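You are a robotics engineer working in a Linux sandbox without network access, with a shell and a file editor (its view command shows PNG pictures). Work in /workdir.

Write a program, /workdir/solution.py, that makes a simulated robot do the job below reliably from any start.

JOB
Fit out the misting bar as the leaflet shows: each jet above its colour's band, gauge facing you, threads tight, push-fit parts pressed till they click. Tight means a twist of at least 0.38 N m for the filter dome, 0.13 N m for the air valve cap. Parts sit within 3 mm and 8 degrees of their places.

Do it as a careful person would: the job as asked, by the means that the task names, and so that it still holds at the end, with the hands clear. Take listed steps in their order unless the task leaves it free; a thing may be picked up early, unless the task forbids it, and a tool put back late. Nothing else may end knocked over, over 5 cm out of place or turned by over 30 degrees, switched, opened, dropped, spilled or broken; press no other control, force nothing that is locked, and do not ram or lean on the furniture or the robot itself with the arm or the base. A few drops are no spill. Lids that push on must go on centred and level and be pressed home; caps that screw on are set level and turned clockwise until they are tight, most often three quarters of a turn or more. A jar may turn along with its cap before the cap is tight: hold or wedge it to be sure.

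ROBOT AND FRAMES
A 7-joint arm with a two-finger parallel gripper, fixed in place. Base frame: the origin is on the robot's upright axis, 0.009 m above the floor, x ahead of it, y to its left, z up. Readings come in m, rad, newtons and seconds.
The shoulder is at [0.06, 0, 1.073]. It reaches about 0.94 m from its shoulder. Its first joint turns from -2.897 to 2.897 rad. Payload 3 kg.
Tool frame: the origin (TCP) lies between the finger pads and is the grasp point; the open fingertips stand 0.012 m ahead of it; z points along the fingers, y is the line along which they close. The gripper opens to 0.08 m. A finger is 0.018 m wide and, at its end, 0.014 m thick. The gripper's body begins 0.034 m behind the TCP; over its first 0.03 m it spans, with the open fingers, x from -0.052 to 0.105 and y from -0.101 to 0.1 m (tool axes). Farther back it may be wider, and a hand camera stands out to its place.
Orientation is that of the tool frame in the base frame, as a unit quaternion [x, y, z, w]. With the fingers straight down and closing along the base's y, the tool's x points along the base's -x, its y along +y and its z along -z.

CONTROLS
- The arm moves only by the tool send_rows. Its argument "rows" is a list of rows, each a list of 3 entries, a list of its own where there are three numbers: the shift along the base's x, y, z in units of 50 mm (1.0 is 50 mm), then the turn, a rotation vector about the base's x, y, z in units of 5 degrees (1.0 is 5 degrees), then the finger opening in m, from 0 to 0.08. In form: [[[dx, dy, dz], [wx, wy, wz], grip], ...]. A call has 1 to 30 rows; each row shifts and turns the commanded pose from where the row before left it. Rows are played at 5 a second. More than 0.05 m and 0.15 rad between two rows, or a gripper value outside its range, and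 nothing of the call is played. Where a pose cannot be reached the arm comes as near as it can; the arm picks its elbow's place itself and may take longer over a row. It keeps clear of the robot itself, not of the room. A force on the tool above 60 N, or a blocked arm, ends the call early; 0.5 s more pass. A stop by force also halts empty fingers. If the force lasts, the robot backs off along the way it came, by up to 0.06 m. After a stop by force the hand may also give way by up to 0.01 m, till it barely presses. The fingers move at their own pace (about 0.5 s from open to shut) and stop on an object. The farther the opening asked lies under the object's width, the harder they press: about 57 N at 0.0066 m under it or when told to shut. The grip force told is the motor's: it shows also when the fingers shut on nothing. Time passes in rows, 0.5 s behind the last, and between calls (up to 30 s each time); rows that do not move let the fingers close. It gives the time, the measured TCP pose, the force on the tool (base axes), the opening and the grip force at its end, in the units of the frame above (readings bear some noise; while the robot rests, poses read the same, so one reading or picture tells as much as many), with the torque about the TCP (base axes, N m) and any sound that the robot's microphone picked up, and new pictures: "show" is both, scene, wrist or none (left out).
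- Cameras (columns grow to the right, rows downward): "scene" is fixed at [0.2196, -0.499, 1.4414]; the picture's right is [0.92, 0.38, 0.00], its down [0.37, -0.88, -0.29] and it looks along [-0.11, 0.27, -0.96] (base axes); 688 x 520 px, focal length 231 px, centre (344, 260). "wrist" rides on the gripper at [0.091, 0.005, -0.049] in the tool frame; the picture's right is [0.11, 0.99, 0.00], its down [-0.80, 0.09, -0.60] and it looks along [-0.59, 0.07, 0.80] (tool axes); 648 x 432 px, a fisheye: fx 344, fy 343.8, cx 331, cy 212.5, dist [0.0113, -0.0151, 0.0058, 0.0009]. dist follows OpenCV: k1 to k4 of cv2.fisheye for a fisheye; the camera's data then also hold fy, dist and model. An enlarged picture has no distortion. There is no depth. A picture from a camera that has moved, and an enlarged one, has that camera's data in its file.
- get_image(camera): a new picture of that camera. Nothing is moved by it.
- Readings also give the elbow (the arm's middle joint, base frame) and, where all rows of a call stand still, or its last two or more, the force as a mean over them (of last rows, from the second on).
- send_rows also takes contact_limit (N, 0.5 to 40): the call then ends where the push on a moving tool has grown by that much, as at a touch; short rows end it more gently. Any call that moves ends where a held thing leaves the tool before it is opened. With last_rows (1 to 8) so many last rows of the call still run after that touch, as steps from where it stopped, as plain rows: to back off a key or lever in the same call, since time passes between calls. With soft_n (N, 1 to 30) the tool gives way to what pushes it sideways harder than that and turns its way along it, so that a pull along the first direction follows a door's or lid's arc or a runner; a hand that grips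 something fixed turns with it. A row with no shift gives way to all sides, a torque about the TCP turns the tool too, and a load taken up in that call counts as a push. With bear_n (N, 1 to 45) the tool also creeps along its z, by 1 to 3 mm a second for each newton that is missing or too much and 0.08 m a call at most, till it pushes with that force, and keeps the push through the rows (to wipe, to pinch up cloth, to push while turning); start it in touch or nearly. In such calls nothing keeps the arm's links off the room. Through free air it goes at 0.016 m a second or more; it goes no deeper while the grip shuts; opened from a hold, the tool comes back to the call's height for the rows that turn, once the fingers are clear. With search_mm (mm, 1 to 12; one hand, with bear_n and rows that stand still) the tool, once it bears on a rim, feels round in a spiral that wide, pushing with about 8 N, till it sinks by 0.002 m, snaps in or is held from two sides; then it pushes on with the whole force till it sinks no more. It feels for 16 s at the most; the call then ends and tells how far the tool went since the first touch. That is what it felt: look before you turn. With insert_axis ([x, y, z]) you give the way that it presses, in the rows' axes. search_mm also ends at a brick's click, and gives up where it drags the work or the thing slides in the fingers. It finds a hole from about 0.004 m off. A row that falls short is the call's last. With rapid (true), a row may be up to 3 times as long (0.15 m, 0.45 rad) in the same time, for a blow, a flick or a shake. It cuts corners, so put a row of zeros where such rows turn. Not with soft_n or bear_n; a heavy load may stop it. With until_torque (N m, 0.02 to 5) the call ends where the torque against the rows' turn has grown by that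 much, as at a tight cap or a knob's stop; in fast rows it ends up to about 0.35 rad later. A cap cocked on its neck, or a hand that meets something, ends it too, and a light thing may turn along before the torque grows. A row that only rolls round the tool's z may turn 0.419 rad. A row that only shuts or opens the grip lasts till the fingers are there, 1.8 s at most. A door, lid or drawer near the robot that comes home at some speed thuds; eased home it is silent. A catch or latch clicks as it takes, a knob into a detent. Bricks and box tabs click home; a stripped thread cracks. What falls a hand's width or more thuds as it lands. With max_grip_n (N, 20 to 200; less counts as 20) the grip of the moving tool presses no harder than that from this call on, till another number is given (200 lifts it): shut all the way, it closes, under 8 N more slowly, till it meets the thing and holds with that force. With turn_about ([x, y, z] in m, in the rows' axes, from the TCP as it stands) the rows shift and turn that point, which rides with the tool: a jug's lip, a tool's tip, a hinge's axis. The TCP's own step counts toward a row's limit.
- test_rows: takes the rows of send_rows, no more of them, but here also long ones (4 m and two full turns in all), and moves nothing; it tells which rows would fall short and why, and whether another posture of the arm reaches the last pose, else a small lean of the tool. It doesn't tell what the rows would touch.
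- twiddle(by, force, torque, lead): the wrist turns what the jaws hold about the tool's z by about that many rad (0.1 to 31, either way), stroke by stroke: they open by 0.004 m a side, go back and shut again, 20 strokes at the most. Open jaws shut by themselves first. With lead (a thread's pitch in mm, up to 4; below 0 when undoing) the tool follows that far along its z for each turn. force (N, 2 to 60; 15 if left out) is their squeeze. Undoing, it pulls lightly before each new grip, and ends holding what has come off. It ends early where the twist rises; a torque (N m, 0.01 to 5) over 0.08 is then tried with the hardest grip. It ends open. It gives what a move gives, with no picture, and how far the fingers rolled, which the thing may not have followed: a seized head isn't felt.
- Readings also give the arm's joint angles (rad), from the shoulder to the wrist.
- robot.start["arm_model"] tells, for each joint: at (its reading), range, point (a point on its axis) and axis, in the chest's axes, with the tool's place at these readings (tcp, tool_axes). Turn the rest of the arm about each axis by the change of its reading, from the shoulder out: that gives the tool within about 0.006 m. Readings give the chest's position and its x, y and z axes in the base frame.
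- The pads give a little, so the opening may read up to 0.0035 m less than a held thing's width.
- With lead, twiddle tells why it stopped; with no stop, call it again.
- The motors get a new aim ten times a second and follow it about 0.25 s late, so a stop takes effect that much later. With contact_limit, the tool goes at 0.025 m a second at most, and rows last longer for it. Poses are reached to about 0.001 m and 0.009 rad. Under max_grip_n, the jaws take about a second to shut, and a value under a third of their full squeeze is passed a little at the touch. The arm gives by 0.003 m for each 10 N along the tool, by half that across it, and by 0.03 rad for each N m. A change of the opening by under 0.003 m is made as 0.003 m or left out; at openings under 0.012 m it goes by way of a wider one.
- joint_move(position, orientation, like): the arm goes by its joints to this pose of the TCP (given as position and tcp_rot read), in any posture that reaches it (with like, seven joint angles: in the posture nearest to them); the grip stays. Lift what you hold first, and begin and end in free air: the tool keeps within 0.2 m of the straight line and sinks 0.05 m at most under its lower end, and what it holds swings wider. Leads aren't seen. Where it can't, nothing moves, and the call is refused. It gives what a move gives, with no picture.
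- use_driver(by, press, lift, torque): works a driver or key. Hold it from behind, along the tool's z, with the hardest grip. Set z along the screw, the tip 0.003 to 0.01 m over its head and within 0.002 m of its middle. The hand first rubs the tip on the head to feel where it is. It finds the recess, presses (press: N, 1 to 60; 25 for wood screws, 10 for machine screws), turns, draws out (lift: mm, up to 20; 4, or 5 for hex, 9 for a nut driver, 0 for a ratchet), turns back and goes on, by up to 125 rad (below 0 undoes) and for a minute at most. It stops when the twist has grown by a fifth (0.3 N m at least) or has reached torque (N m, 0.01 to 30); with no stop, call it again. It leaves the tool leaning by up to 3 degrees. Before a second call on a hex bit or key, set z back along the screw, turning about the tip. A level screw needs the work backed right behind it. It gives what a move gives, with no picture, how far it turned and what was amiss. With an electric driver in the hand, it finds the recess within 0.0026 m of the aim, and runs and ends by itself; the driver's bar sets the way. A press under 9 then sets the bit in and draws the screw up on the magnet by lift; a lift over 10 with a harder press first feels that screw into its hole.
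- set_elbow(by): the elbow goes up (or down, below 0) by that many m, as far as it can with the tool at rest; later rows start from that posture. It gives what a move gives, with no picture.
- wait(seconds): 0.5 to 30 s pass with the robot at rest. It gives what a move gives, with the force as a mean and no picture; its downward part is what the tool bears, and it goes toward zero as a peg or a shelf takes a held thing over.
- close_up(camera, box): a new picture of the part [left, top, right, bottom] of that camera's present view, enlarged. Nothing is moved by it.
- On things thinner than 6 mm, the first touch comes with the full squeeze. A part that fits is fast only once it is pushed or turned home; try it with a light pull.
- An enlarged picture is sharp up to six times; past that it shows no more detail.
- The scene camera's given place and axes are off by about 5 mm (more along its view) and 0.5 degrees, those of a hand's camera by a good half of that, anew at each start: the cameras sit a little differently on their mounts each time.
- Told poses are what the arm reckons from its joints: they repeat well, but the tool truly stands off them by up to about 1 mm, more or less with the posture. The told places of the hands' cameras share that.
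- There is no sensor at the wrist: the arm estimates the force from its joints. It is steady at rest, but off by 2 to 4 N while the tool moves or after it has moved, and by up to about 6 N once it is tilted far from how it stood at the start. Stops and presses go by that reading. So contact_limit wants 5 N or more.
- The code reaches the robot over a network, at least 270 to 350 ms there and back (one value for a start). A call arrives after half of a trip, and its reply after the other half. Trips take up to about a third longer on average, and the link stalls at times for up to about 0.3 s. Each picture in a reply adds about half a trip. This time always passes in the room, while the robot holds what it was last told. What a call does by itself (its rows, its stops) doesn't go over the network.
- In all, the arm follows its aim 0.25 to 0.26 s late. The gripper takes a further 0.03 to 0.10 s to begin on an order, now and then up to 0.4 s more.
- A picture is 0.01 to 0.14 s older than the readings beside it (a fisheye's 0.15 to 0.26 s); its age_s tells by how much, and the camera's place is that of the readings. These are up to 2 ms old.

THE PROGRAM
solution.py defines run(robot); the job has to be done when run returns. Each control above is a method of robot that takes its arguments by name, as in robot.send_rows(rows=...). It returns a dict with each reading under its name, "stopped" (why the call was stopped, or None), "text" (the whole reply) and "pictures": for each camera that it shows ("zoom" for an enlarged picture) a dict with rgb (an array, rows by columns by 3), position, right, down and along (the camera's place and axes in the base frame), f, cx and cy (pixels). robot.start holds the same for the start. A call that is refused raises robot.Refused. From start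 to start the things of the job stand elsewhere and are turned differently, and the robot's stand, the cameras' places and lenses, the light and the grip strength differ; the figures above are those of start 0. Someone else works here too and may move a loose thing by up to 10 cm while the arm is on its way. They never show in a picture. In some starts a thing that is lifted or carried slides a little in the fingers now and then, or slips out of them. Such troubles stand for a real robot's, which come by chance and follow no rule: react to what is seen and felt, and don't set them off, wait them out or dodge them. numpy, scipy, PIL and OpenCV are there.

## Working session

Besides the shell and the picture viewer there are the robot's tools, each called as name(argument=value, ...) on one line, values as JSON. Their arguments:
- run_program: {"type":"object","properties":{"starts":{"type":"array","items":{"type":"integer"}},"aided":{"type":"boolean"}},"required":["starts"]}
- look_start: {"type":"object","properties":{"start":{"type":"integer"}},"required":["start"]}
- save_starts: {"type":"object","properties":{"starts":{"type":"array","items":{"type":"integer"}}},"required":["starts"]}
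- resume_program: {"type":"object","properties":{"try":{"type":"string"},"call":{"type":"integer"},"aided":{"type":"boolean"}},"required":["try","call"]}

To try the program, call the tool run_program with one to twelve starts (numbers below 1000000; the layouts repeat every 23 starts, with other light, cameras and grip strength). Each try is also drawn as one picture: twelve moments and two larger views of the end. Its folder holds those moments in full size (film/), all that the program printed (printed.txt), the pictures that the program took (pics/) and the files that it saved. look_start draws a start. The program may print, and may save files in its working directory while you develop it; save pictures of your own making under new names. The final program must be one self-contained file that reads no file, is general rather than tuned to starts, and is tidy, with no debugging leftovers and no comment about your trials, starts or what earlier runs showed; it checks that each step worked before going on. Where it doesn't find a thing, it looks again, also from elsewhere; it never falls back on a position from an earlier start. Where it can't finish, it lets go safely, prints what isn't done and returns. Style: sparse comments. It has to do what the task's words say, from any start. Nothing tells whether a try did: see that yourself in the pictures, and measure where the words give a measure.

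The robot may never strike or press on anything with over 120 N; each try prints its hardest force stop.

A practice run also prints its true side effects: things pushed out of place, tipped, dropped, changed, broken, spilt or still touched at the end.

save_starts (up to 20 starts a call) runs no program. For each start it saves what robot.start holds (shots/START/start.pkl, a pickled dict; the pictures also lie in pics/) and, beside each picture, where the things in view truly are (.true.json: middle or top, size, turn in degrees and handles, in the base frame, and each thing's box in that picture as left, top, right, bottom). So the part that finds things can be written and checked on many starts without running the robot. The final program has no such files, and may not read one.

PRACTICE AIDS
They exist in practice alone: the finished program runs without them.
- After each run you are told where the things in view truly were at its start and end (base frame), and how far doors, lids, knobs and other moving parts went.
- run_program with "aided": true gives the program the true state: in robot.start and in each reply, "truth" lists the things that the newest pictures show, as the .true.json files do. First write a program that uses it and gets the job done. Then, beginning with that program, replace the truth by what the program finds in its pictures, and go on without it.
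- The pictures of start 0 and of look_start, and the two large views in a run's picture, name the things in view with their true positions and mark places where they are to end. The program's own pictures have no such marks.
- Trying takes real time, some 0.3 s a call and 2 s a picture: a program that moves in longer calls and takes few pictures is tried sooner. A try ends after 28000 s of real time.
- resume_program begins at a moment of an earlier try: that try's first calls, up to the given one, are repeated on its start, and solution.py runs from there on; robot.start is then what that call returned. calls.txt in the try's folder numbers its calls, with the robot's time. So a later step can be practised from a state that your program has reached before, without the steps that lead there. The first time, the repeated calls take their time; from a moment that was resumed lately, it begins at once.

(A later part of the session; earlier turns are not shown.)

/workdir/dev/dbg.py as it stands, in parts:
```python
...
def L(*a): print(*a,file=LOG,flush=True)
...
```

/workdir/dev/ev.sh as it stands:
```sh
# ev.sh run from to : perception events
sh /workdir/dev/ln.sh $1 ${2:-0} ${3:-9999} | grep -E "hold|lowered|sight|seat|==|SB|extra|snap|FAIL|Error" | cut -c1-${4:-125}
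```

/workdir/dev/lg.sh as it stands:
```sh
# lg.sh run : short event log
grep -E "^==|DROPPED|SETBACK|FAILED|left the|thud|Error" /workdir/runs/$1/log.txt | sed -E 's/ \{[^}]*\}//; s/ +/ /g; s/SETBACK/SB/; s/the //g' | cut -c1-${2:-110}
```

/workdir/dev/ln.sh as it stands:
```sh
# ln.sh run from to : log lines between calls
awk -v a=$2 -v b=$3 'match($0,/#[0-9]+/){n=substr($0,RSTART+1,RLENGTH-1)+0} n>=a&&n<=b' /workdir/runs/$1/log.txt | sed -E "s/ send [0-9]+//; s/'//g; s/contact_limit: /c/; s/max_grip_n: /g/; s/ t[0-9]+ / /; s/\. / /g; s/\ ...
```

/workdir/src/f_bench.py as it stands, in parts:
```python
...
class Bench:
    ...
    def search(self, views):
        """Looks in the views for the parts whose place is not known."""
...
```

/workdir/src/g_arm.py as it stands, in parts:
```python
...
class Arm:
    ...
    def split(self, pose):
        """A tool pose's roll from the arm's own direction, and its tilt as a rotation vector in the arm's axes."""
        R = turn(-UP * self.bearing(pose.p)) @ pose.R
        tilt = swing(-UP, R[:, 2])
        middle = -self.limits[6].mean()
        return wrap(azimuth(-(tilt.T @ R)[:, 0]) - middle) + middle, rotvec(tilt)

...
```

run_program(starts=[161,162,167,168,169,174,176,178,179,180,181,182])

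```text
start 161: the program ran to its end; ended at 2107 s after 551 calls; force stops 0; side effects: none; picture: runs/059_start161/film.png
truly, at the start (base frame, m): seal ring middle [0.713, -0.156, 0.759], turned -145.0 degrees; valve float middle [0.642, -0.097, 0.75], turned -32.0 degrees; mesh cartridge middle [0.363, -0.66, 0.762], turned 76.0 degrees; filter dome middle [0.546, -0.337, 0.757], turned 113.0 degrees; air valve cap middle [0.309, -0.766, 0.744], turned -134.0 degrees; small pressure gauge middle [0.602, -0.261, 0.765], turned -2.0 degrees; mist riser middle [0.484, -0.48, 0.778], turned 50.0 degrees; mist riser middle [0.43, -0.512, 0.778], turned -162.0 degrees; mist riser middle [0.375, -0.545, 0.778], turned 144.0 degrees; mist riser middle [0.321, -0.577, 0.778], turned 145.0 degrees; blue jet middle [0.205, -0.612, 0.74], turned -54.0 degrees; orange jet middle [0.39, -0.334, 0.74], turned 43.0 degrees; green jet middle [0.554, -0.686, 0.74], turned -119.0 degrees; red jet middle [0.592, -0.577, 0.739], turned -75.0 degrees; mist spreader middle [0.496, -0.232, 0.74], turned 120.0 degrees; mist spreader middle [0.553, -0.137, 0.74], turned 151.0 degrees
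truly, at the end (base frame, m): seal ring middle [0.736, -0.322, 0.794], turned -147.0 degrees; filter dome middle [0.736, -0.322, 0.83], turned -72.0 degrees; air valve cap middle [0.46, -0.635, 0.816], turned -8.0 degrees; small pressure gauge middle [0.687, -0.378, 0.814], turned -132.0 degrees; mist riser middle [0.641, -0.429, 0.82], turned 55.0 degrees; mist riser middle [0.596, -0.48, 0.82], turned -144.0 degrees; mist riser middle [0.551, -0.532, 0.82], turned 149.0 degrees; mist riser middle [0.505, -0.583, 0.82], turned 162.0 degrees; blue jet middle [0.641, -0.429, 0.869], turned 138.0 degrees; orange jet middle [0.596, -0.48, 0.869], turned 139.0 degrees; green jet middle [0.513, -0.66, 0.741], turned 95.0 degrees; red jet middle [0.274, -0.664, 0.739], turned 109.0 degrees; mist spreader middle [0.496, -0.232, 0.74], turned 120.0 degrees; mist spreader middle [0.553, -0.137, 0.74], turned 151.0 degrees; mist spreader middle [0.506, -0.294, 0.74], turned -141.0 degrees; mist spreader middle [0.844, -0.256, 0.74], turned 28.0 degrees
the green jet has slipped out of the fingers
the red jet is not where it was expected
there is no room to grip the green jet
there is no room to grip the green jet
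there is no room to grip the green jet
there is no room to grip the green jet
there is no room to grip the green jet
there is no room to grip the green jet
there is no room to grip the green jet
there is no room to grip the green jet
there is no room to grip the green jet
there is no room to grip the green jet
there is no room to grip the green jet
there is no room to grip the green jet
there is no room to grip the green jet
FAILED green jet
Not fitted: green jet, red jet, spreader, spreader, spreader, spreader

start 162: the program ran to its end; ended at 1122 s after 574 calls; force stops 0; side effects: none; picture: runs/059_start162/film.png
truly, at the start (base frame, m): seal ring middle [0.265, 0.566, 0.762], turned -55.0 degrees; valve float middle [0.676, -0.024, 0.754], turned -133.0 degrees; mesh cartridge middle [0.337, 0.347, 0.765], turned 17.0 degrees; filter dome middle [0.316, 0.749, 0.761], turned 34.0 degrees; air valve cap middle [0.186, 0.586, 0.748], turned -34.0 degrees; small pressure gauge middle [0.677, 0.148, 0.747], turned 104.0 degrees; mist riser middle [0.505, 0.283, 0.779], turned -109.0 degrees; mist riser middle [0.537, 0.235, 0.779], turned -86.0 degrees; mist riser middle [0.568, 0.187, 0.779], turned 159.0 degrees; mist riser middle [0.6, 0.139, 0.779], turned 16.0 degrees; blue jet middle [0.482, 0.407, 0.745], turned -155.0 degrees; green jet middle [0.501, 0.098, 0.745], turned 180.0 degrees; red jet middle [0.546, -0.02, 0.745], turned 63.0 degrees; mist spreader middle [0.414, 0.491, 0.745], turned -144.0 degrees; mist spreader middle [0.666, 0.398, 0.745], turned -84.0 degrees; mist spreader middle [0.464, 0.117, 0.745], turned -6.0 degrees
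truly, at the end (base frame, m): seal ring middle [0.482, 0.556, 0.794], turned -46.0 degrees; filter dome middle [0.482, 0.556, 0.834], turned 134.0 degrees; air valve cap middle [0.69, 0.24, 0.814], turned -177.0 degrees; small pressure gauge middle [0.677, 0.148, 0.747], turned 104.0 degrees; mist riser middle [0.505, 0.283, 0.779], turned -109.0 degrees; mist riser middle [0.537, 0.235, 0.779], turned -86.0 degrees; mist riser middle [0.568, 0.187, 0.779], turned 159.0 degrees; mist riser middle [0.6, 0.139, 0.779], turned 16.0 degrees; blue jet middle [0.482, 0.407, 0.745], turned -155.0 degrees; orange jet middle [0.735, 0.081, 0.744], turned 107.0 degrees; green jet middle [0.501, 0.098, 0.745], turned 180.0 degrees; red jet middle [0.546, -0.02, 0.745], turned 63.0 degrees; mist spreader middle [0.414, 0.491, 0.745], turned -144.0 degrees; mist spreader middle [0.666, 0.398, 0.745], turned -84.0 degrees; mist spreader middle [0.464, 0.117, 0.745], turned -6.0 degrees; mist spreader middle [0.211, 0.501, 0.745], turned -23.0 degrees
the dome does not come up
the dome does not come up
the dome does not come up
the dome does not come up
the dome does not come up
the dome does not come up
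the dome does not come up
the dome does not come up
the dome does not come up
the dome does not come up
the dome does not come up
the dome does not come up
the dome does not come up
FAILED dome
Not fitted: dome, gauge, riser, riser, riser, riser, blue jet, orange jet, green jet, red jet, spreader, spreader, spreader, spreader

start 167: the program ran to its end; ended at 1020 s after 418 calls; force stops 0; side effects: none; picture: runs/059_start167/film.png
truly, at the start (base frame, m): seal ring middle [0.167, 0.579, 0.759], turned 95.0 degrees; valve float middle [0.084, 0.56, 0.751], turned -94.0 degrees; mesh cartridge middle [0.206, 0.659, 0.762], turned 42.0 degrees; filter dome middle [0.161, 0.708, 0.757], turned 23.0 degrees; air valve cap middle [0.705, 0.212, 0.746], turned 139.0 degrees; small pressure gauge middle [0.299, 0.461, 0.744], turned 175.0 degrees; mist riser middle [0.396, 0.363, 0.775], turned -131.0 degrees; mist riser middle [0.412, 0.31, 0.775], turned 2.0 degrees; mist riser middle [0.429, 0.256, 0.775], turned 145.0 degrees; mist riser middle [0.446, 0.203, 0.775], turned 136.0 degrees; blue jet middle [0.393, 0.53, 0.749], turned 68.0 degrees; orange jet middle [0.184, 0.436, 0.742], turned 93.0 degrees; green jet middle [0.647, 0.3, 0.742], turned -135.0 degrees; red jet middle [0.682, 0.327, 0.742], turned 127.0 degrees; mist spreader middle [0.446, 0.364, 0.743], turned 28.0 degrees; mist spreader middle [0.587, 0.166, 0.743], turned -162.0 degrees
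truly, at the end (base frame, m): seal ring middle [0.33, 0.66, 0.79], turned 131.0 degrees; filter dome middle [0.33, 0.661, 0.822], turned 89.0 degrees; air valve cap middle [0.548, 0.364, 0.809], turned -175.0 degrees; small pressure gauge middle [0.369, 0.608, 0.808], turned -53.0 degrees; mist riser middle [0.405, 0.559, 0.813], turned -125.0 degrees; mist riser middle [0.441, 0.511, 0.813], turned 23.0 degrees; mist riser middle [0.477, 0.462, 0.814], turned 152.0 degrees; mist riser middle [0.512, 0.413, 0.813], turned 157.0 degrees; blue jet middle [0.405, 0.559, 0.856], turned -133.0 degrees; orange jet middle [0.441, 0.511, 0.856], turned -148.0 degrees; green jet middle [0.477, 0.462, 0.857], turned -159.0 degrees; red jet middle [0.512, 0.413, 0.856], turned -153.0 degrees; mist spreader middle [0.441, 0.511, 0.871], turned 65.0 degrees; mist spreader middle [0.477, 0.462, 0.873], turned -141.0 degrees; mist spreader middle [0.405, 0.559, 0.871], turned -101.0 degrees; mist spreader middle [0.512, 0.413, 0.871], turned 166.0 degrees
the dome is not where it was expected
The misting bar is fitted out.

start 168: the program ran to its end; ended at 1155 s after 482 calls; force stops 1, the hardest at 60 N; side effects: none; picture: runs/059_start168/film.png
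truly, at the start (base frame, m): seal ring middle [-0.002, 0.678, 0.76], turned -56.0 degrees; valve float middle [0.233, 0.578, 0.751], turned -162.0 degrees; mesh cartridge middle [0.057, 0.758, 0.763], turned 35.0 degrees; filter dome middle [0.206, 0.486, 0.758], turned 119.0 degrees; air valve cap middle [0.514, 0.323, 0.745], turned 36.0 degrees; small pressure gauge middle [0.24, 0.661, 0.748], turned -33.0 degrees; mist riser middle [0.365, 0.556, 0.777], turned 63.0 degrees; mist riser middle [0.414, 0.523, 0.777], turned -44.0 degrees; mist riser middle [0.464, 0.489, 0.777], turned -176.0 degrees; mist riser middle [0.514, 0.456, 0.777], turned 96.0 degrees; blue jet middle [0.4, 0.368, 0.741], turned 83.0 degrees; orange jet middle [0.439, 0.383, 0.741], turned 123.0 degrees; green jet middle [0.542, 0.51, 0.749], turned -102.0 degrees; red jet middle [0.444, 0.569, 0.749], turned 115.0 degrees; mist spreader middle [0.607, 0.425, 0.742], turned 85.0 degrees; mist spreader middle [0.292, 0.405, 0.742], turned -153.0 degrees
truly, at the end (base frame, m): seal ring middle [0.183, 0.762, 0.793], turned -71.0 degrees; filter dome middle [0.182, 0.762, 0.827], turned 105.0 degrees; air valve cap middle [0.521, 0.56, 0.813], turned -81.0 degrees; small pressure gauge middle [0.242, 0.726, 0.812], turned -31.0 degrees; mist riser middle [0.298, 0.693, 0.817], turned 77.0 degrees; mist riser middle [0.354, 0.66, 0.817], turned -30.0 degrees; mist riser middle [0.409, 0.626, 0.817], turned -161.0 degrees; mist riser middle [0.465, 0.593, 0.817], turned 111.0 degrees; blue jet middle [0.298, 0.693, 0.863], turned -166.0 degrees; orange jet middle [0.354, 0.66, 0.863], turned 179.0 degrees; green jet middle [0.409, 0.626, 0.863], turned -117.0 degrees; red jet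 middle [0.465, 0.593, 0.863], turned -109.0 degrees; mist spreader middle [0.409, 0.626, 0.88], turned 99.0 degrees; mist spreader middle [0.354, 0.66, 0.88], turned -139.0 degrees; mist spreader middle [0.465, 0.593, 0.88], turned 70.0 degrees; mist spreader middle [0.298, 0.693, 0.88], turned -88.0 degrees
The misting bar is fitted out.

start 169: the program ran to its end; ended at 1233 s after 552 calls; force stops 0; side effects: none; picture: runs/059_start169/film.png
truly, at the start (base frame, m): seal ring middle [0.16, 0.625, 0.775], turned -15.0 degrees; valve float middle [0.689, 0.355, 0.765], turned 167.0 degrees; mesh cartridge middle [0.042, 0.765, 0.778], turned -174.0 degrees; filter dome middle [0.303, 0.504, 0.773], turned 91.0 degrees; air valve cap middle [0.667, 0.159, 0.759], turned -104.0 degrees; small pressure gauge middle [0.171, 0.466, 0.758], turned 57.0 degrees; mist riser middle [0.427, 0.41, 0.793], turned -148.0 degrees; mist riser middle [0.485, 0.384, 0.793], turned -70.0 degrees; mist riser middle [0.544, 0.358, 0.793], turned -75.0 degrees; mist riser middle [0.603, 0.332, 0.793], turned -165.0 degrees; blue jet middle [0.712, 0.319, 0.755], turned 40.0 degrees; orange jet middle [0.454, 0.267, 0.755], turned 149.0 degrees; green jet middle [0.518, 0.456, 0.755], turned 9.0 degrees; red jet middle [0.734, 0.563, 0.755], turned 122.0 degrees; mist spreader middle [0.34, 0.593, 0.756], turned -5.0 degrees; mist spreader middle [0.152, 0.776, 0.756], turned 60.0 degrees
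truly, at the end (base frame, m): seal ring middle [0.305, 0.713, 0.81], turned -3.0 degrees; filter dome middle [0.305, 0.713, 0.847], turned -21.0 degrees; air valve cap middle [0.639, 0.454, 0.832], turned 139.0 degrees; small pressure gauge middle [0.364, 0.667, 0.83], turned -38.0 degrees; mist riser middle [0.419, 0.625, 0.836], turned -141.0 degrees; mist riser middle [0.474, 0.582, 0.836], turned -48.0 degrees; mist riser middle [0.529, 0.54, 0.836], turned -67.0 degrees; mist riser middle [0.584, 0.497, 0.836], turned -158.0 degrees; blue jet middle [0.419, 0.625, 0.886], turned -111.0 degrees; orange jet middle [0.474, 0.582, 0.886], turned -69.0 degrees; green jet middle [0.529, 0.54, 0.886], turned -126.0 degrees; red jet middle [0.584, 0.497, 0.886], turned -143.0 degrees; mist spreader middle [0.529, 0.54, 0.904], turned -13.0 degrees; mist spreader middle [0.474, 0.582, 0.904], turned 37.0 degrees; mist spreader middle [0.419, 0.625, 0.904], turned 85.0 degrees; mist spreader middle [0.584, 0.497, 0.904], turned -139.0 degrees
the spreader is not where it was expected
The misting bar is fitted out.

start 174: the program ran to its end; ended at 1249 s after 567 calls; force stops 0; side effects: none; picture: runs/059_start174/film.png
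truly, at the start (base frame, m): seal ring middle [0.264, 0.505, 0.773], turned 107.0 degrees; valve float middle [0.757, 0.006, 0.764], turned 123.0 degrees; mesh cartridge middle [0.44, 0.4, 0.776], turned -144.0 degrees; filter dome middle [0.358, 0.571, 0.771], turned -87.0 degrees; air valve cap middle [0.733, 0.098, 0.759], turned -41.0 degrees; small pressure gauge middle [0.304, 0.657, 0.757], turned -59.0 degrees; mist riser middle [0.487, 0.252, 0.79], turned 15.0 degrees; mist riser middle [0.534, 0.218, 0.79], turned -28.0 degrees; mist riser middle [0.582, 0.183, 0.79], turned -144.0 degrees; mist riser middle [0.63, 0.149, 0.79], turned -16.0 degrees; blue jet middle [0.589, 0.391, 0.763], turned -95.0 degrees; orange jet middle [0.336, 0.379, 0.755], turned -31.0 degrees; green jet middle [0.408, 0.233, 0.755], turned -3.0 degrees; red jet middle [0.452, 0.463, 0.755], turned 146.0 degrees; mist spreader middle [0.568, 0.283, 0.756], turned 76.0 degrees; mist spreader middle [0.715, 0.314, 0.764], turned -109.0 degrees
truly, at the end (base frame, m): seal ring middle [0.477, 0.595, 0.806], turned 108.0 degrees; filter dome middle [0.476, 0.595, 0.839], turned -101.0 degrees; air valve cap middle [0.696, 0.275, 0.826], turned 6.0 degrees; small pressure gauge middle [0.515, 0.538, 0.824], turned -55.0 degrees; mist riser middle [0.552, 0.485, 0.83], turned 20.0 degrees; mist riser middle [0.588, 0.433, 0.83], turned -8.0 degrees; mist riser middle [0.624, 0.38, 0.83], turned -125.0 degrees; mist riser middle [0.66, 0.327, 0.83], turned -11.0 degrees; blue jet middle [0.552, 0.485, 0.875], turned 12.0 degrees; orange jet middle [0.588, 0.433, 0.875], turned -180.0 degrees; green jet middle [0.624, 0.38, 0.875], turned -111.0 degrees; red jet middle [0.66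, 0.327, 0.875], turned -169.0 degrees; mist spreader middle [0.588, 0.433, 0.892], turned 80.0 degrees; mist spreader middle [0.624, 0.38, 0.892], turned 150.0 degrees; mist spreader middle [0.552, 0.485, 0.892], turned 159.0 degrees; mist spreader middle [0.66, 0.327, 0.892], turned 4.0 degrees
the blue jet is not where it was expected
The misting bar is fitted out.

start 176: the program ran to its end; ended at 1193 s after 497 calls; force stops 0; side effects: none; picture: runs/059_start176/film.png
truly, at the start (base frame, m): seal ring middle [0.131, 0.633, 0.77], turned -60.0 degrees; valve float middle [0.546, 0.187, 0.76], turned -89.0 degrees; mesh cartridge middle [0.292, 0.666, 0.773], turned -6.0 degrees; filter dome middle [0.217, 0.807, 0.768], turned -156.0 degrees; air valve cap middle [0.631, 0.358, 0.763], turned -109.0 degrees; small pressure gauge middle [0.75, 0.269, 0.753], turned 88.0 degrees; mist riser middle [0.452, 0.425, 0.787], turned 157.0 degrees; mist riser middle [0.493, 0.381, 0.787], turned 168.0 degrees; mist riser middle [0.535, 0.338, 0.787], turned -77.0 degrees; mist riser middle [0.577, 0.294, 0.787], turned -167.0 degrees; blue jet middle [0.45, 0.533, 0.751], turned -100.0 degrees; orange jet middle [0.378, 0.311, 0.751], turned 168.0 degrees; green jet middle [0.598, 0.149, 0.751], turned 88.0 degrees; red jet middle [0.567, 0.382, 0.751], turned -23.0 degrees; mist spreader middle [0.33, 0.424, 0.752], turned 87.0 degrees; mist spreader middle [0.388, 0.487, 0.752], turned -139.0 degrees
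truly, at the end (base frame, m): seal ring middle [0.373, 0.707, 0.803], turned -67.0 degrees; filter dome middle [0.373, 0.708, 0.837], turned -21.0 degrees; air valve cap middle [0.634, 0.409, 0.823], turned 28.0 degrees; small pressure gauge middle [0.419, 0.655, 0.822], turned -49.0 degrees; mist riser middle [0.462, 0.606, 0.827], turned 168.0 degrees; mist riser middle [0.505, 0.556, 0.827], turned 179.0 degrees; mist riser middle [0.548, 0.507, 0.827], turned -64.0 degrees; mist riser middle [0.591, 0.458, 0.827], turned -157.0 degrees; blue jet middle [0.462, 0.606, 0.874], turned -113.0 degrees; orange jet middle [0.505, 0.556, 0.874], turned -90.0 degrees; green jet middle [0.548, 0.507, 0.874], turned -139.0 degrees; red jet middle [0.591, 0.458, 0.874], turned 164.0 degrees; mist spreader middle [0.505, 0.556, 0.891], turned 84.0 degrees; mist spreader middle [0.462, 0.606, 0.891], turned -143.0 degrees; mist spreader middle [0.548, 0.507, 0.891], turned 15.0 degrees; mist spreader middle [0.591, 0.458, 0.891], turned -42.0 degrees
The misting bar is fitted out.

start 178: the program ran to its end; ended at 1207 s after 549 calls; force stops 0; side effects: none; picture: runs/059_start178/film.png
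truly, at the start (base frame, m): seal ring middle [0.264, 0.557, 0.767], turned -67.0 degrees; valve float middle [0.825, 0.009, 0.758], turned -58.0 degrees; mesh cartridge middle [0.442, 0.387, 0.771], turned -173.0 degrees; filter dome middle [0.412, 0.54, 0.765], turned 88.0 degrees; air valve cap middle [0.763, 0.173, 0.752], turned -144.0 degrees; small pressure gauge middle [0.447, 0.777, 0.75], turned 3.0 degrees; mist riser middle [0.53, 0.325, 0.786], turned 21.0 degrees; mist riser middle [0.57, 0.275, 0.786], turned 179.0 degrees; mist riser middle [0.609, 0.225, 0.786], turned -72.0 degrees; mist riser middle [0.648, 0.176, 0.786], turned -115.0 degrees; blue jet middle [0.64, 0.263, 0.748], turned -173.0 degrees; orange jet middle [0.52, 0.117, 0.748], turned -176.0 degrees; green jet middle [0.602, 0.397, 0.756], turned -170.0 degrees; red jet middle [0.488, 0.437, 0.748], turned 15.0 degrees; mist spreader middle [0.279, 0.412, 0.749], turned -140.0 degrees; mist spreader middle [0.156, 0.647, 0.749], turned -53.0 degrees
truly, at the end (base frame, m): seal ring middle [0.447, 0.629, 0.802], turned -59.0 degrees; filter dome middle [0.447, 0.629, 0.839], turned -108.0 degrees; air valve cap middle [0.717, 0.31, 0.824], turned 161.0 degrees; small pressure gauge middle [0.495, 0.573, 0.823], turned -50.0 degrees; mist riser middle [0.539, 0.52, 0.828], turned 32.0 degrees; mist riser middle [0.584, 0.468, 0.828], turned -170.0 degrees; mist riser middle [0.628, 0.415, 0.828], turned -62.0 degrees; mist riser middle [0.673, 0.363, 0.828], turned -89.0 degrees; blue jet middle [0.539, 0.52, 0.877], turned -173.0 degrees; orange jet middle [0.584, 0.468, 0.877], turned -116.0 degrees; green jet middle [0.628, 0.415, 0.877], turned -145.0 degrees; red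 jet middle [0.673, 0.363, 0.877], turned -155.0 degrees; mist spreader middle [0.628, 0.415, 0.895], turned -159.0 degrees; mist spreader middle [0.673, 0.363, 0.895], turned -103.0 degrees; mist spreader middle [0.539, 0.52, 0.895], turned 174.0 degrees; mist spreader middle [0.584, 0.468, 0.895], turned 73.0 degrees
The misting bar is fitted out.

start 179: the program ran to its end; ended at 1125 s after 491 calls; force stops 0; side effects: none; picture: runs/059_start179/film.png
truly, at the start (base frame, m): seal ring middle [0.163, 0.592, 0.765], turned -41.0 degrees; valve float middle [0.4, 0.44, 0.757], turned -34.0 degrees; mesh cartridge middle [0.364, 0.522, 0.768], turned 170.0 degrees; filter dome middle [0.23, 0.712, 0.763], turned 5.0 degrees; air valve cap middle [0.811, 0.373, 0.751], turned 27.0 degrees; small pressure gauge middle [0.309, 0.778, 0.75], turned -127.0 degrees; mist riser middle [0.432, 0.38, 0.781], turned -102.0 degrees; mist riser middle [0.48, 0.35, 0.781], turned -164.0 degrees; mist riser middle [0.528, 0.321, 0.781], turned 131.0 degrees; mist riser middle [0.576, 0.292, 0.781], turned -86.0 degrees; blue jet middle [0.528, 0.147, 0.748], turned -97.0 degrees; orange jet middle [0.286, 0.409, 0.748], turned 74.0 degrees; green jet middle [0.686, 0.238, 0.748], turned 129.0 degrees; red jet middle [0.689, 0.317, 0.748], turned -139.0 degrees; mist spreader middle [0.261, 0.461, 0.748], turned 165.0 degrees; mist spreader middle [0.445, 0.471, 0.748], turned -95.0 degrees
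truly, at the end (base frame, m): seal ring middle [0.368, 0.653, 0.796], turned -61.0 degrees; filter dome middle [0.368, 0.653, 0.828], turned -130.0 degrees; air valve cap middle [0.634, 0.396, 0.815], turned 14.0 degrees; small pressure gauge middle [0.415, 0.608, 0.814], turned -44.0 degrees; mist riser middle [0.459, 0.565, 0.819], turned -86.0 degrees; mist riser middle [0.503, 0.523, 0.819], turned -163.0 degrees; mist riser middle [0.546, 0.481, 0.819], turned 148.0 degrees; mist riser middle [0.59, 0.439, 0.819], turned -85.0 degrees; blue jet middle [0.459, 0.565, 0.862], turned -119.0 degrees; orange jet middle [0.503, 0.523, 0.862], turned -148.0 degrees; green jet middle [0.546, 0.481, 0.862], turned -152.0 degrees; red jet middle [0.59, 0.439, 0.862], turned -49.0 degrees; mist spreader middle [0.546, 0.481, 0.878], turned 149.0 degrees; mist spreader middle [0.59, 0.439, 0.878], turned -94.0 degrees; mist spreader middle [0.503, 0.523, 0.878], turned -9.0 degrees; mist spreader middle [0.459, 0.565, 0.878], turned 122.0 degrees
the gauge has slipped out of the fingers
The misting bar is fitted out.

start 180: the program ran to its end; ended at 1103 s after 466 calls; force stops 0; side effects: none; picture: runs/059_start180/film.png
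truly, at the start (base frame, m): seal ring middle [0.239, 0.639, 0.77], turned -49.0 degrees; valve float middle [0.675, 0.134, 0.762], turned 23.0 degrees; mesh cartridge middle [0.211, 0.78, 0.773], turned -55.0 degrees; filter dome middle [0.341, 0.624, 0.769], turned -166.0 degrees; air valve cap middle [0.771, 0.168, 0.757], turned -147.0 degrees; small pressure gauge middle [0.306, 0.727, 0.755], turned -15.0 degrees; mist riser middle [0.457, 0.361, 0.787], turned -142.0 degrees; mist riser middle [0.503, 0.329, 0.787], turned -13.0 degrees; mist riser middle [0.55, 0.297, 0.787], turned 30.0 degrees; mist riser middle [0.596, 0.266, 0.787], turned 130.0 degrees; blue jet middle [0.448, 0.528, 0.753], turned -25.0 degrees; orange jet middle [0.374, 0.357, 0.753], turned -137.0 degrees; green jet middle [0.395, 0.451, 0.753], turned 44.0 degrees; red jet middle [0.75, 0.28, 0.753], turned -11.0 degrees; mist spreader middle [0.385, 0.567, 0.754], turned -128.0 degrees; mist spreader middle [0.244, 0.76, 0.754], turned -29.0 degrees
truly, at the end (base frame, m): seal ring middle [0.434, 0.673, 0.801], turned -59.0 degrees; filter dome middle [0.434, 0.674, 0.834], turned -68.0 degrees; air valve cap middle [0.661, 0.381, 0.821], turned 177.0 degrees; small pressure gauge middle [0.474, 0.622, 0.819], turned -52.0 degrees; mist riser middle [0.512, 0.574, 0.824], turned -134.0 degrees; mist riser middle [0.549, 0.526, 0.824], turned -5.0 degrees; mist riser middle [0.587, 0.477, 0.824], turned 38.0 degrees; mist riser middle [0.624, 0.429, 0.824], turned 138.0 degrees; blue jet middle [0.512, 0.574, 0.868], turned -122.0 degrees; orange jet middle [0.549, 0.526, 0.868], turned -126.0 degrees; green jet middle [0.587, 0.477, 0.868], turned -176.0 degrees; red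 jet middle [0.624, 0.429, 0.868], turned -124.0 degrees; mist spreader middle [0.512, 0.574, 0.883], turned -150.0 degrees; mist spreader middle [0.587, 0.477, 0.883], turned -42.0 degrees; mist spreader middle [0.549, 0.526, 0.883], turned -133.0 degrees; mist spreader middle [0.624, 0.429, 0.883], turned 57.0 degrees
The misting bar is fitted out.

start 181: the program ran to its end; ended at 1199 s after 535 calls; force stops 0; side effects: none; picture: runs/059_start181/film.png
truly, at the start (base frame, m): seal ring middle [0.159, 0.702, 0.764], turned 145.0 degrees; valve float middle [0.151, 0.576, 0.756], turned -6.0 degrees; mesh cartridge middle [0.829, 0.222, 0.767], turned 80.0 degrees; filter dome middle [0.317, 0.417, 0.762], turned 16.0 degrees; air valve cap middle [0.826, 0.307, 0.75], turned -29.0 degrees; small pressure gauge middle [0.449, 0.389, 0.749], turned -167.0 degrees; mist riser middle [0.532, 0.382, 0.781], turned -20.0 degrees; mist riser middle [0.582, 0.356, 0.781], turned 114.0 degrees; mist riser middle [0.632, 0.329, 0.781], turned 121.0 degrees; mist riser middle [0.683, 0.303, 0.781], turned -20.0 degrees; blue jet middle [0.75, 0.324, 0.747], turned -145.0 degrees; orange jet middle [0.522, 0.456, 0.747], turned 105.0 degrees; green jet middle [0.378, 0.34, 0.747], turned 45.0 degrees; red jet middle [0.218, 0.461, 0.747], turned -4.0 degrees; mist spreader middle [0.482, 0.495, 0.747], turned 23.0 degrees; mist spreader middle [0.522, 0.251, 0.747], turned 83.0 degrees
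truly, at the end (base frame, m): seal ring middle [0.399, 0.646, 0.795], turned 143.0 degrees; filter dome middle [0.4, 0.646, 0.828], turned 28.0 degrees; air valve cap middle [0.677, 0.396, 0.815], turned -121.0 degrees; small pressure gauge middle [0.449, 0.601, 0.813], turned -42.0 degrees; mist riser middle [0.494, 0.56, 0.818], turned -2.0 degrees; mist riser middle [0.54, 0.519, 0.818], turned 132.0 degrees; mist riser middle [0.586, 0.478, 0.818], turned 123.0 degrees; mist riser middle [0.631, 0.437, 0.818], turned -17.0 degrees; blue jet middle [0.494, 0.56, 0.862], turned -65.0 degrees; orange jet middle [0.54, 0.519, 0.862], turned -131.0 degrees; green jet middle [0.586, 0.478, 0.862], turned -98.0 degrees; red jet middle [0.631, 0.437, 0.862], turned -147.0 degrees; mist spreader middle [0.631, 0.437, 0.878], turned 26.0 degrees; mist spreader middle [0.54, 0.519, 0.878], turned 101.0 degrees; mist spreader middle [0.494, 0.56, 0.878], turned -130.0 degrees; mist spreader middle [0.586, 0.478, 0.878], turned 116.0 degrees
The misting bar is fitted out.

start 182: the program ran to its end; ended at 1178 s after 497 calls; force stops 0; side effects: mb jet on the floor; picture: runs/059_start182/film.png
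truly, at the start (base frame, m): seal ring middle [0.219, 0.625, 0.766], turned -48.0 degrees; valve float middle [0.496, 0.236, 0.757], turned -174.0 degrees; mesh cartridge middle [0.357, 0.434, 0.768], turned 165.0 degrees; filter dome middle [0.334, 0.815, 0.764], turned 91.0 degrees; air valve cap middle [0.699, 0.215, 0.752], turned -64.0 degrees; small pressure gauge middle [0.259, 0.702, 0.75], turned 28.0 degrees; mist riser middle [0.504, 0.401, 0.782], turned -48.0 degrees; mist riser middle [0.543, 0.359, 0.782], turned -48.0 degrees; mist riser middle [0.581, 0.317, 0.782], turned -48.0 degrees; mist riser middle [0.619, 0.275, 0.782], turned -48.0 degrees; blue jet middle [0.74, 0.276, 0.748], turned 97.0 degrees; orange jet middle [0.653, 0.313, 0.748], turned -16.0 degrees; green jet middle [0.761, 0.222, 0.748], turned 128.0 degrees; red jet middle [0.587, 0.599, 0.748], turned -68.0 degrees; mist spreader middle [0.394, 0.615, 0.749], turned -122.0 degrees; mist spreader middle [0.335, 0.506, 0.749], turned 37.0 degrees
truly, at the end (base frame, m): seal ring middle [0.425, 0.687, 0.797], turned -55.0 degrees; filter dome middle [0.426, 0.687, 0.829], turned 79.0 degrees; air valve cap middle [0.677, 0.411, 0.816], turned -116.0 degrees; small pressure gauge middle [0.47, 0.638, 0.815], turned -48.0 degrees; mist riser middle [0.512, 0.593, 0.82], turned -35.0 degrees; mist riser middle [0.553, 0.548, 0.82], turned -35.0 degrees; mist riser middle [0.594, 0.502, 0.82], turned -35.0 degrees; mist riser middle [0.636, 0.457, 0.82], turned -35.0 degrees; orange jet middle [0.653, 0.313, 0.748], turned -16.0 degrees; green jet middle [0.797, 0.194, 0.748], turned 34.0 degrees; red jet middle [0.391, 0.383, 0.748], turned -128.0 degrees; mist spreader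 middle [0.394, 0.615, 0.749], turned -122.0 degrees; mist spreader middle [0.335, 0.506, 0.749], turned 37.0 degrees; mist spreader middle [0.328, 0.745, 0.749], turned 18.0 degrees; mist spreader middle [0.46, 0.457, 0.749], turned -30.0 degrees; misting parts block middle [0.539, 0.318, 0.748], turned -48.0 degrees
the blue jet has slipped out of the fingers
the blue jet is not to be found
the blue jet is not to be found
the blue jet is not to be found
FAILED blue jet
Not fitted: blue jet, orange jet, green jet, red jet, spreader, spreader, spreader, spreader
```

```bash
cd /workdir; for s in 161 182 179; do echo == $s; n=$(grep -n "slipped out" runs/059_start$s/log.txt | head -1 | cut -d: -f1); sed -n $((n-11)),$((n))p runs/059_start$s/log.txt | sed -E "s/'//g; s/contact_limit: /c/; s/max_grip_n: /g/; s/\. / /g; s/\.\]/]/g; s/ +/ /g; s/SETBACK/SB/; s/the //g" | cut -c1-150; done; sh dev/lg.sh 059_start162 | grep dome | head -5
```

```text
== 161
 dial [-0.47 0.2 ]
 #50 send 30 t144 [251.5 105.7 54.9] F [-1 -1 -2] w44.8 g0.1 
 #51 send 1 t145 [251.6 105.7 55.2] F [-0 -1 -2] w44.8 g0.0 
 sight#52 green jet 0.97 [267.1 108 8.8] tilt 89.7 az -168 moved [ 0 -1.8 0.9]
 #53 send 4 t148 [251.6 109.2 43.8] F [-2 -1 1] w49.0 g0.1 
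 #54 send 7 {c9} t150 [250.8 107.3 15.2] F [-1 -1 2] w49.0 g0.5 
 #55 send 2 {g20} t152 [250.7 107.2 15.2] F [-1 -0 4] w31.9 g17.6 
 #56 send 6 {c40} t154 [250.5 107.6 38.4] F [ 1 -0 1] w31.9 g17.8 
 #57 send 30 t158 [272.9 77.8 121.2] F [ 1 -0 0] w12.2 g0.0 stopped in row 12: held thing left tool thud 
 #58 send 30 t165 [391 -82.2 122.6] F [-0 -0 -1] w0.0 g37.9 
 #59 send 15 t169 [ 418.7 -119.9 35.1] F [-0 -0 -0] w0.0 g38.4 
SB check_hold green jet has slipped out of fingers
== 182
 seat#303 riser 0.98 [184.3 0 42.5] tilt 0.1 az -142 moved [0.1 0 0 ]
FILLED riser
== #303 slot 10 blue jet [376.3 -36.2 7.3] tilt 91.7 az -35
 #304 send 29 t764 [390.5 -47.2 54.5] F [ 2 -3 0] w45.2 g0.0 
 sight#305 blue jet 0.95 [376.1 -36.3 7.5] tilt 90.3 az -35 moved [-0.2 -0.1 0.2]
 #306 send 3 t766 [390.9 -46.8 42.2] F [ 3 -2 -1] w32.0 g0.0 
 #307 send 7 {c9} t768 [390.4 -45.8 16.8] F [ 2 -2 1] w32.0 g0.0 
 #308 send 2 {g36} t770 [390.3 -45.8 17.2] F [ 3 -2 -0] w14.6 g35.3 
 #309 send 6 {c40} t772 [390.2 -46.1 41 ] F [ 1 -2 -3] w14.6 g35.4 
 #310 send 30 t774 [390.5 -46.8 155.1] F [ 3 -1 -2] w0.0 g8.2 stopped in row 8: held thing left tool thud 
 #311 send 30 t781 [ 1.4 -9.6 141.8] F [ 1 -1 0] w0.0 g8.4 thud, thud, thud, thud 
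SB check_hold blue jet has slipped out of fingers
== 179
 dial [0.88 0.02]
 sight#184 gauge 1.15 [-224.2 53 9.7] tilt 89.7 az -172 moved [ 0.4 -0.3 -0.5]
 #185 send 4 t507 [-264.5 48.4 124.1] F [2 1 2] w56.8 g0.1 
 #186 send 24 t513 [-255.6 50.9 64.1] F [ 2 -1 1] w77.6 g0.1 
 dial [0.69 0 ]
 sight#187 gauge 1.12 [-224.8 53.2 10.2] tilt 90.0 az -173 moved [-0.6 0.2 0.5]
 #188 send 3 t515 [-255.3 51.4 52.2] F [1 0 0] w77.6 g0.0 
 #189 send 9 {c9} t518 [-256.2 51.4 14.5] F [ 3 -0 1] w77.6 g0.1 
 #190 send 2 {g20} t520 [-256.4 51.4 14.5] F [ 3 -0 1] w60.8 g16.3 
 #191 send 6 {c40} t522 [-255.8 51.6 38.3] F [0 2 1] w51.8 g0.1 stopped in row 6: held thing left tool 
 #192 send 1 {c40} t524 [-255.8 51.6 38.3] F [0 2 1] w36.8 g0.1 
SB check_hold gauge has slipped out of fingers
== #132 slot 4 dome [-412.7 -32.1 21.5] tilt 88.1 az 1
== #175 slot 4 dome [-129.5 0.5 67.4] tilt 0.9 az -89
== #215 slot 4 dome [-129.6 0.7 67.4] tilt 1.3 az -82
== #255 slot 4 dome [-129.7 0.7 67.4] tilt 1.3 az -83
== #326 slot 4 dome [-129.6 0.8 67.4] tilt 1.6 az -89
```

```bash
cd /workdir && cat > dev/slip2.py <<'E'
import glob,re,sys
for d in sorted(glob.glob('/workdir/runs/0[2-9]*_start*')):
    r=d.split('/')[-1]
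    if r[:3] in('049','054') or int(r[:3])<23: continue
    try: L=open(d+'/log.txt').read().split('\n')
    except: continue
    name=None; g=None
    for i,l in enumerate(L):
        m=re.search(r'sight#\d+ ([a-z ]+) \d',l)
        if m: name=m[1]
        if 'max_grip_n' in l: g=l
        if 'left the tool' in l and name!='ring' and g:
            f=lambda l:(int(re.search(r' t(\d+)',l)[1]),[float(x) for x in re.search(r'\[(.*?)\]',l)[1].split()],re.search(r'w\S+ g\S+',l)[0])
            a,b=f(g),f(l)
            nx=[x for x in L[i+1:i+3] if re.search(r'w\S+ g\S+',x)]
            print(r,name,a[2],'dt',b[0]-a[0],'z %.0f->%.0f'%(a[1][2],b[1][2]),'xy %.0f'%((a[1][0]-b[1][0])**2+(a[1][1]-b[1][1])**2)**.5,b[2],re.search(r'row \d+',l)[0] if 'row' in l else '','|',nx and f(nx[-1])[2])
E
python dev/slip2.py
```

```text
023_start7 blue jet w15.5 g58.2 dt 9 z 16->161 xy 246 w0.0 g44.7 row 28 | w0.0 g44.2Traceback (most recent call last):
  File "/workdir/dev/slip2.py", line 14, in <module>
    a,b=f(g),f(l)
             ~^^^
  File "/workdir/dev/slip2.py", line 13, in <lambda>
    f=lambda l:(int(re.search(r' t(\d+)',l)[1]),[float(x) for x in re.search(r'\[(.*?)\]',l)[1].split()],re.search(r'w\S+ g\S+',l)[0])
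                    ~~~~~~~~~~~~~~~~~~~~~~~^^^
TypeError: 'NoneType' object is not subscriptable
```

```bash
cd /workdir && sh dev/ln.sh 059_start162 140 225 | awk 'NR<12 || NR>32' | cut -c1-130 | head -80
```

```text
 #140 {c40} [-371.7 -31.2 49.1] F [2 2 1] w47.2 g39.7 
 #141 [-150.4 -3.9 181.4] F [-2 2 -1] w47.0 g40.1 
 #142 [-128.9 -1 161.8] F [-1 3 -2] w47.0 g40.1 
 hold#143 dome 0.97 d [ 0.81 -0.05 -0.18] rot [-0.05 0.06 0.05] grip [-0.34 -0.05 1.86]
 mouth#144 [-0.27 0.75 0 ] q [ 1.07 0.59 -0.14 2.09 0.07 -0.32 0.07]
 #145 [-128.8 -1.1 161 ] F [-0 3 -1] w47.0 g40.6 
 #146 {c8} [-129.3 -0.5 108 ] F [-2 3 -2] w47.2 g40.0 TOUCH 
 #147 [-129.3 -0.5 108 ] F [-3 2 0] w47.2 g40.0 
 #148 [-129.3 -0.5 108 ] F [-0 -1 1] w47.2 g40.8 
 #149 [-129.3 -0.5 108 ] F [2 2 0] w47.2 g40.1 
 #150 [-129.3 -0.5 108 ] F [ 1 7 -1] w47.2 g40.3 
 #172 {c10} [-129.2 -0.7 107.9] F [-1 3 -2] w47.0 g40.3 TOUCH 
 lowered#172: calls 27 tool-lowest [0.2 0.1 7.4] allowed 6.5 lean 45
 #173 {g200} [-129.2 -0.7 107.9] F [-1 3 -2] w57.1 g0.0 
 #174 [-129.4 -1.2 152.4] F [-1 3 -2] w57.1 g0.0 
 seat#175 dome 0.86 [-129.5 0.5 67.4] tilt 0.9 az -89 moved [0 0.5 7.9]
== #175 slot 4 dome [-129.5 0.5 67.4] tilt 0.9 az -89
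 #176 [-129.5 0.5 162.9] F [-0 0 0] w62.2 g0.0 
 sight#177 dome 0.96 [-129.5 0.6 67.3] tilt 1.0 az -82 moved [ 0 0.1 -0.1]
 #178 [-129.7 -0.1 150.6] F [-1 1 1] w62.2 g0.0 
 #179 {c9} [-129.6 0.2 108.5] F [0 2 1] w62.2 g0.1 
 #180 {g200} [-129.8 0.1 108.6] F [-1 2 0] w47.5 g40.6 
 #181 {c40} [-129.6 -0.1 132.5] F [-1 2 0] w47.5 g39.7 
 #182 [-129.3 0.2 163.9] F [-1 1 -1] w47.5 g40.4 
 hold#183 dome 0.97 d [-0.08 0.02 0.78] rot [ 0.22 -0.07 -0.01] grip [-0.08 0.02 2.35]
 mouth#184 [ 0.05 0.74 -0.23] q [ 0.99 0.64 -0.09 1.59 0.07 0.91 0.04]
 #185 [-129.4 0.9 161 ] F [-1 1 -0] w47.5 g40.4 
 #186 {c8} [-129.6 -0.1 108.7] F [-0 1 0] w47.5 g40.4 TOUCH 
 #187 [-129.6 -0.1 108.7] F [-2 -5 3] w47.5 g40.0 
 #188 [-129.6 -0.1 108.7] F [ 2 -9 5] w47.5 g40.0 
 #189 [-129.6 -0.1 108.7] F [ 3 -4 3] w47.5 g39.2 
 #190 [-129.6 -0.1 108.7] F [ 2 -1 4] w47.5 g40.0 
 #191 [-129.6 -0.1 108.7] F [-4 3 2] w47.5 g40.0 
 #192 [-129.6 -0.1 108.7] F [-2 -2 3] w47.5 g39.7 
 #193 [-129.7 -0 108.7] F [ -1 -10 5] w47.5 g39.9 
 #194 [-129.7 0.1 108.7] F [ 3 -11 3] w47.5 g39.6 
 #195 [-129.7 -0 108.6] F [ 5 -5 2] w47.5 g39.6 
 #196 [-129.7 -0 108.6] F [ 3 -1 4] w47.5 g40.2 
 #197 [-129.7 -0 108.6] F [-3 2 2] w47.5 g40.5 
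 #198 [-129.7 0.1 108.6] F [-5 -1 3] w47.5 g40.2 
 #199 [-129.8 0.1 108.6] F [ -2 -11 5] w47.5 g40.0 
 #200 [-129.8 0.1 108.6] F [ 5 -18 8] w47.5 g39.9 
 #201 [-129.8 0.1 108.6] F [ 6 -7 5] w47.5 g39.4 
 #202 [-129.8 0.1 108.6] F [3 5 2] w47.5 g40.0 
 #203 [-129.8 0.1 108.6] F [-3 7 1] w47.5 g40.4 
 #204 [-129.7 0.2 108.6] F [-6 0 2] w47.5 g40.2 
 #205 [-129.7 0.2 108.6] F [ -2 -10 4] w47.5 g39.9 
 #206 [-129.8 0.3 108.6] F [ 4 -11 4] w47.5 g39.8 
 #207 [-129.8 0.3 108.6] F [ 6 -5 3] w47.5 g40.3 
 #208 [-129.8 0.1 108.6] F [1 9 1] w47.5 g40.0 
 #209 [-129.7 0.2 108.6] F [-5 13 -2] w47.5 g39.9 
 #210 [-129.7 0.2 108.6] F [-6 -0 2] w47.5 g39.8 
 #211 [-129.8 0.3 108.6] F [-2 -2 -2] w47.5 g40.3 
 #212 {c10} [-129.8 0.3 108.6] F [ 0 -3 -0] w47.5 g39.8 TOUCH 
 lowered#212: calls 27 tool-lowest [-0.4 -0.4 7 ] allowed 6.5 lean 0
 #213 {g200} [-129.7 0.2 108.5] F [-1 1 -1] w57.5 g0.0 
 #214 [-129.7 1.4 153.4] F [ 0 2 -1] w57.5 g0.1 
 seat#215 dome 0.97 [-129.6 0.7 67.4] tilt 1.3 az -82 moved [-0.1 0.7 7.9]
== #215 slot 4 dome [-129.6 0.7 67.4] tilt 1.3 az -82
 #216 [-129.1 -0.4 162.4] F [-1 1 0] w61.4 g0.0 
 sight#217 dome 0.96 [-129.5 0.8 67.3] tilt 1.0 az -83 moved [ 0.1 0.1 -0.1]
 #218 [-129.3 0.4 150.5] F [-0 1 -0] w61.4 g0.0 
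 #219 {c9} [-129 0.6 109.6] F [ 0 1 -1] w61.4 g0.0 
 #220 {g200} [-129.8 0.9 109.9] F [-0 0 2] w47.5 g40.5 
 #221 {c40} [-129.3 0.5 133.5] F [-1 1 -0] w47.5 g39.8 
 #222 [-129.4 0.3 164.2] F [-1 1 0] w47.5 g40.0 
 hold#223 dome 0.99 d [0.76 0.17 2.12] rot [-0.06 -1.09 -0 ] grip [0.76 0.17 3.68]
 mouth#224 [-0.16 0.78 -0.07] q [ 0.96 0.64 -0.05 1.59 0.04 0.92 0.06]
 #225 [-129.7 1.4 162.9] F [-1 2 0] w47.5 g40.0 
```

```bash
cd /workdir && sh dev/ev.sh 059_start162 225 420 | head -40; sed -i "s/if 'max_grip_n' in l: g=l/if 'max_grip_n' in l and re.search(r' t\\\\d',l): g=l/; s/if 'left the tool' in l and/if 'left the tool' in l and re.search(r' t\\\\d',l) and/" dev/slip2.py; python dev/slip2.py; grep -h "seat#.* dome" runs/0{38,44,52,59}_*/log.txt | awk '{print $NF}' | tr -d ']' | sort -n | tr '\n' ' '; echo; grep -h "seat#.* cap" runs/0{38,44,52,59}_*/log.txt | sed 's/ *\]$/]/' | awk '{print $NF}' | tr -d ']' | sort -n | tr '\n' ' '
```

```text
 lowered#252: calls 27 tool-lowest [-0.2 -0.6 6.6] allowed 6.5 lean 1
 seat#255 dome 0.97 [-129.7 0.7 67.4] tilt 1.3 az -83 moved [-0.2 0.7 7.9]
== #255 slot 4 dome [-129.7 0.7 67.4] tilt 1.3 az -83
 sight#257 dome 0.97 [-129.5 0.6 67.6] tilt 1.3 az -86 moved [ 0.2 -0.1 0.2]
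 hold#263 dome 0.98 d [-0.59 0.19 0.9 ] rot [ 0.16 -0.05 -0.01] grip [-0.59 0.19 2.47]
 lowered#292: calls 27 tool-lowest [-0.3 0.2 7.9] allowed 6.5 lean 0
 hold#294 dome 0.97 d [ 0.39 -0.34 0.75] rot [ 0.21 -0.06 -0.03] grip [-0.2 -0.15 3.22]
 lowered#323: calls 27 tool-lowest [-0.2 0 7 ] allowed 6.5 lean 0
 seat#326 dome 0.96 [-129.6 0.8 67.4] tilt 1.6 az -89 moved [-0.1 0.8 7.9]
== #326 slot 4 dome [-129.6 0.8 67.4] tilt 1.6 az -89
 sight#328 dome 0.96 [-129.3 0.5 67.6] tilt 2.0 az -89 moved [ 0.3 -0.3 0.2]
 hold#334 dome 0.98 d [-0.23 0.08 1.14] rot [-0.3 0.1 0 ] grip [-0.23 0.08 2.7 ]
 lowered#363: calls 27 tool-lowest [-0.2 -0.7 7.2] allowed 6.5 lean 0
 seat#366 dome 0.95 [-129.5 0.8 67.4] tilt 1.4 az -89 moved [0 0.8 7.9]
== #366 slot 4 dome [-129.5 0.8 67.4] tilt 1.4 az -89
 sight#368 dome 0.96 [-129.4 0.6 67.7] tilt 2.0 az -90 moved [ 0.1 -0.2 0.3]
SB advance dome does not come up
== #377 slot 4 dome [-128.7 -1.5 68.5] tilt 1.5 az -99
 sight#379 dome 0.95 [-129.4 0.8 67.9] tilt 2.0 az -87 moved [-0.7 2.3 -0.6]
SB advance dome does not come up
== #388 slot 4 dome [-129.2 0.5 68.5] tilt 1.6 az -95
 sight#390 dome 0.96 [-129.5 0.5 67.7] tilt 1.9 az -89 moved [-0.3 0 -0.8]
SB advance dome does not come up
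== #415 slot 4 dome [-129.3 -0 68.6] tilt 1.6 az -87
 sight#417 dome 0.95 [-129.4 0.7 67.7] tilt 2.0 az -88 moved [-0.1 0.7 -0.9]
023_start7 blue jet w15.5 g58.2 dt 9 z 16->161 xy 246 w0.0 g44.7 row 28 | w0.0 g44.2
023_start8 float w20.2 g23.7 dt 4 z 39->141 xy 1 w0.0 g0.1 row 6 | w0.0 g0.0
035_start1 dome w46.6 g53.3 dt 5 z 105->175 xy 4 w0.0 g41.3 row 5 | w0.0 g41.7
035_start15 blue jet w28.2 g32.8 dt 8 z 17->122 xy 118 w0.0 g25.6 row 30 | w0.0 g25.3
038_start40 float w20.0 g22.1 dt 4 z 39->133 xy 0 w6.8 g0.0 row 5 | w0.0 g34.9
044_start67 orange jet w14.4 g55.3 dt 4 z 16->98 xy 0 w0.0 g42.0 row 4 | w0.0 g42.6
052_start115 red jet w31.4 g41.8 dt 5 z 14->116 xy 43 w0.0 g32.5 row 9 | w0.0 g33.3
052_start125 red jet w14.2 g64.0 dt 5 z 17->151 xy 47 w0.0 g45.5 row 14 | w0.0 g46.0
052_start126 red jet w14.6 g55.4 dt 6 z 19->156 xy 138 w0.0 g42.1 row 20 | w0.0 g42.1
059_start161 green jet w31.9 g17.6 dt 6 z 15->121 xy 37 w12.2 g0.0 row 12 | w0.0 g38.4
059_start179 gauge w60.8 g16.3 dt 2 z 14->38 xy 1 w51.8 g0.1 row 6 | w36.8 g0.1
059_start182 blue jet w14.6 g35.3 dt 4 z 17->155 xy 1 w0.0 g8.2 row 8 | w0.0 g8.4
-0.9 -0.7 -0.6 -0.5 -0.5 -0.5 -0.4 -0.4 -0.4 -0.4 -0.4 -0.3 -0.3 -0.3 -0.3 -0.2 -0.2 -0.2 -0.1 -0.1 -0.1 -0.1 -0.1 -0.1 -0.1 -0.1 -0.1 -0.1       0.1 0.1 0.2 0.2 0.2 0.2 0.3 0.3 0.3 0.3 0.3 0.3 0.3 0.3 0.3 0.4 0.4 0.6 0.6 0.6 0.7 0.7 4.5 4.7 4.9 5.1 5.1 5.2 5.2 5.2 5.3 5.3 5.4 5.5 5.6 5.7 5.7 5.7 5.8 5.8 5.9 5.9 5.9 5.9 6.1 6.1 6.1 6.1 6.1 6.2 6.2 6.2 6.3 6.3 6.4 6.4 6.4 6.6 6.6 6.6 6.7 6.7 6.8 6.8 6.8 6.9 6.9 7.9 7.9 7.9 7.9 7.9 
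0. 0.1 0.1 0.1 0.2 0.2 0.2 0.2 0.3 0.3 0.3 0.4 0.4 0.4 0.4 0.4 0.4 0.4 0.5 0.5 0.5 0.6 0.6 0.6 0.6 0.6 0.6 0.6 0.6 0.7 0.7 0.7 0.7 0.8 0.8 0.9 0.9 0.9 0.9 0.9 1. 1. 1.1 1.1 1.2 1.2 1.3 4.2 4.6 4.7 4.7 4.8 4.8 4.9 4.9 5. 5. 5. 5.1 5.1 5.1 5.4 5.4 5.4 5.5 5.5 5.5 5.5 5.5 5.5 5.6 5.6 5.7 5.8 5.8 5.9 5.9 6. 6. 6.1 6.1 6.1 6.3 6.3 6.4 6.4 6.5 6.6 6.7 7.2 7.3 7.3 7.3 7.4 
```

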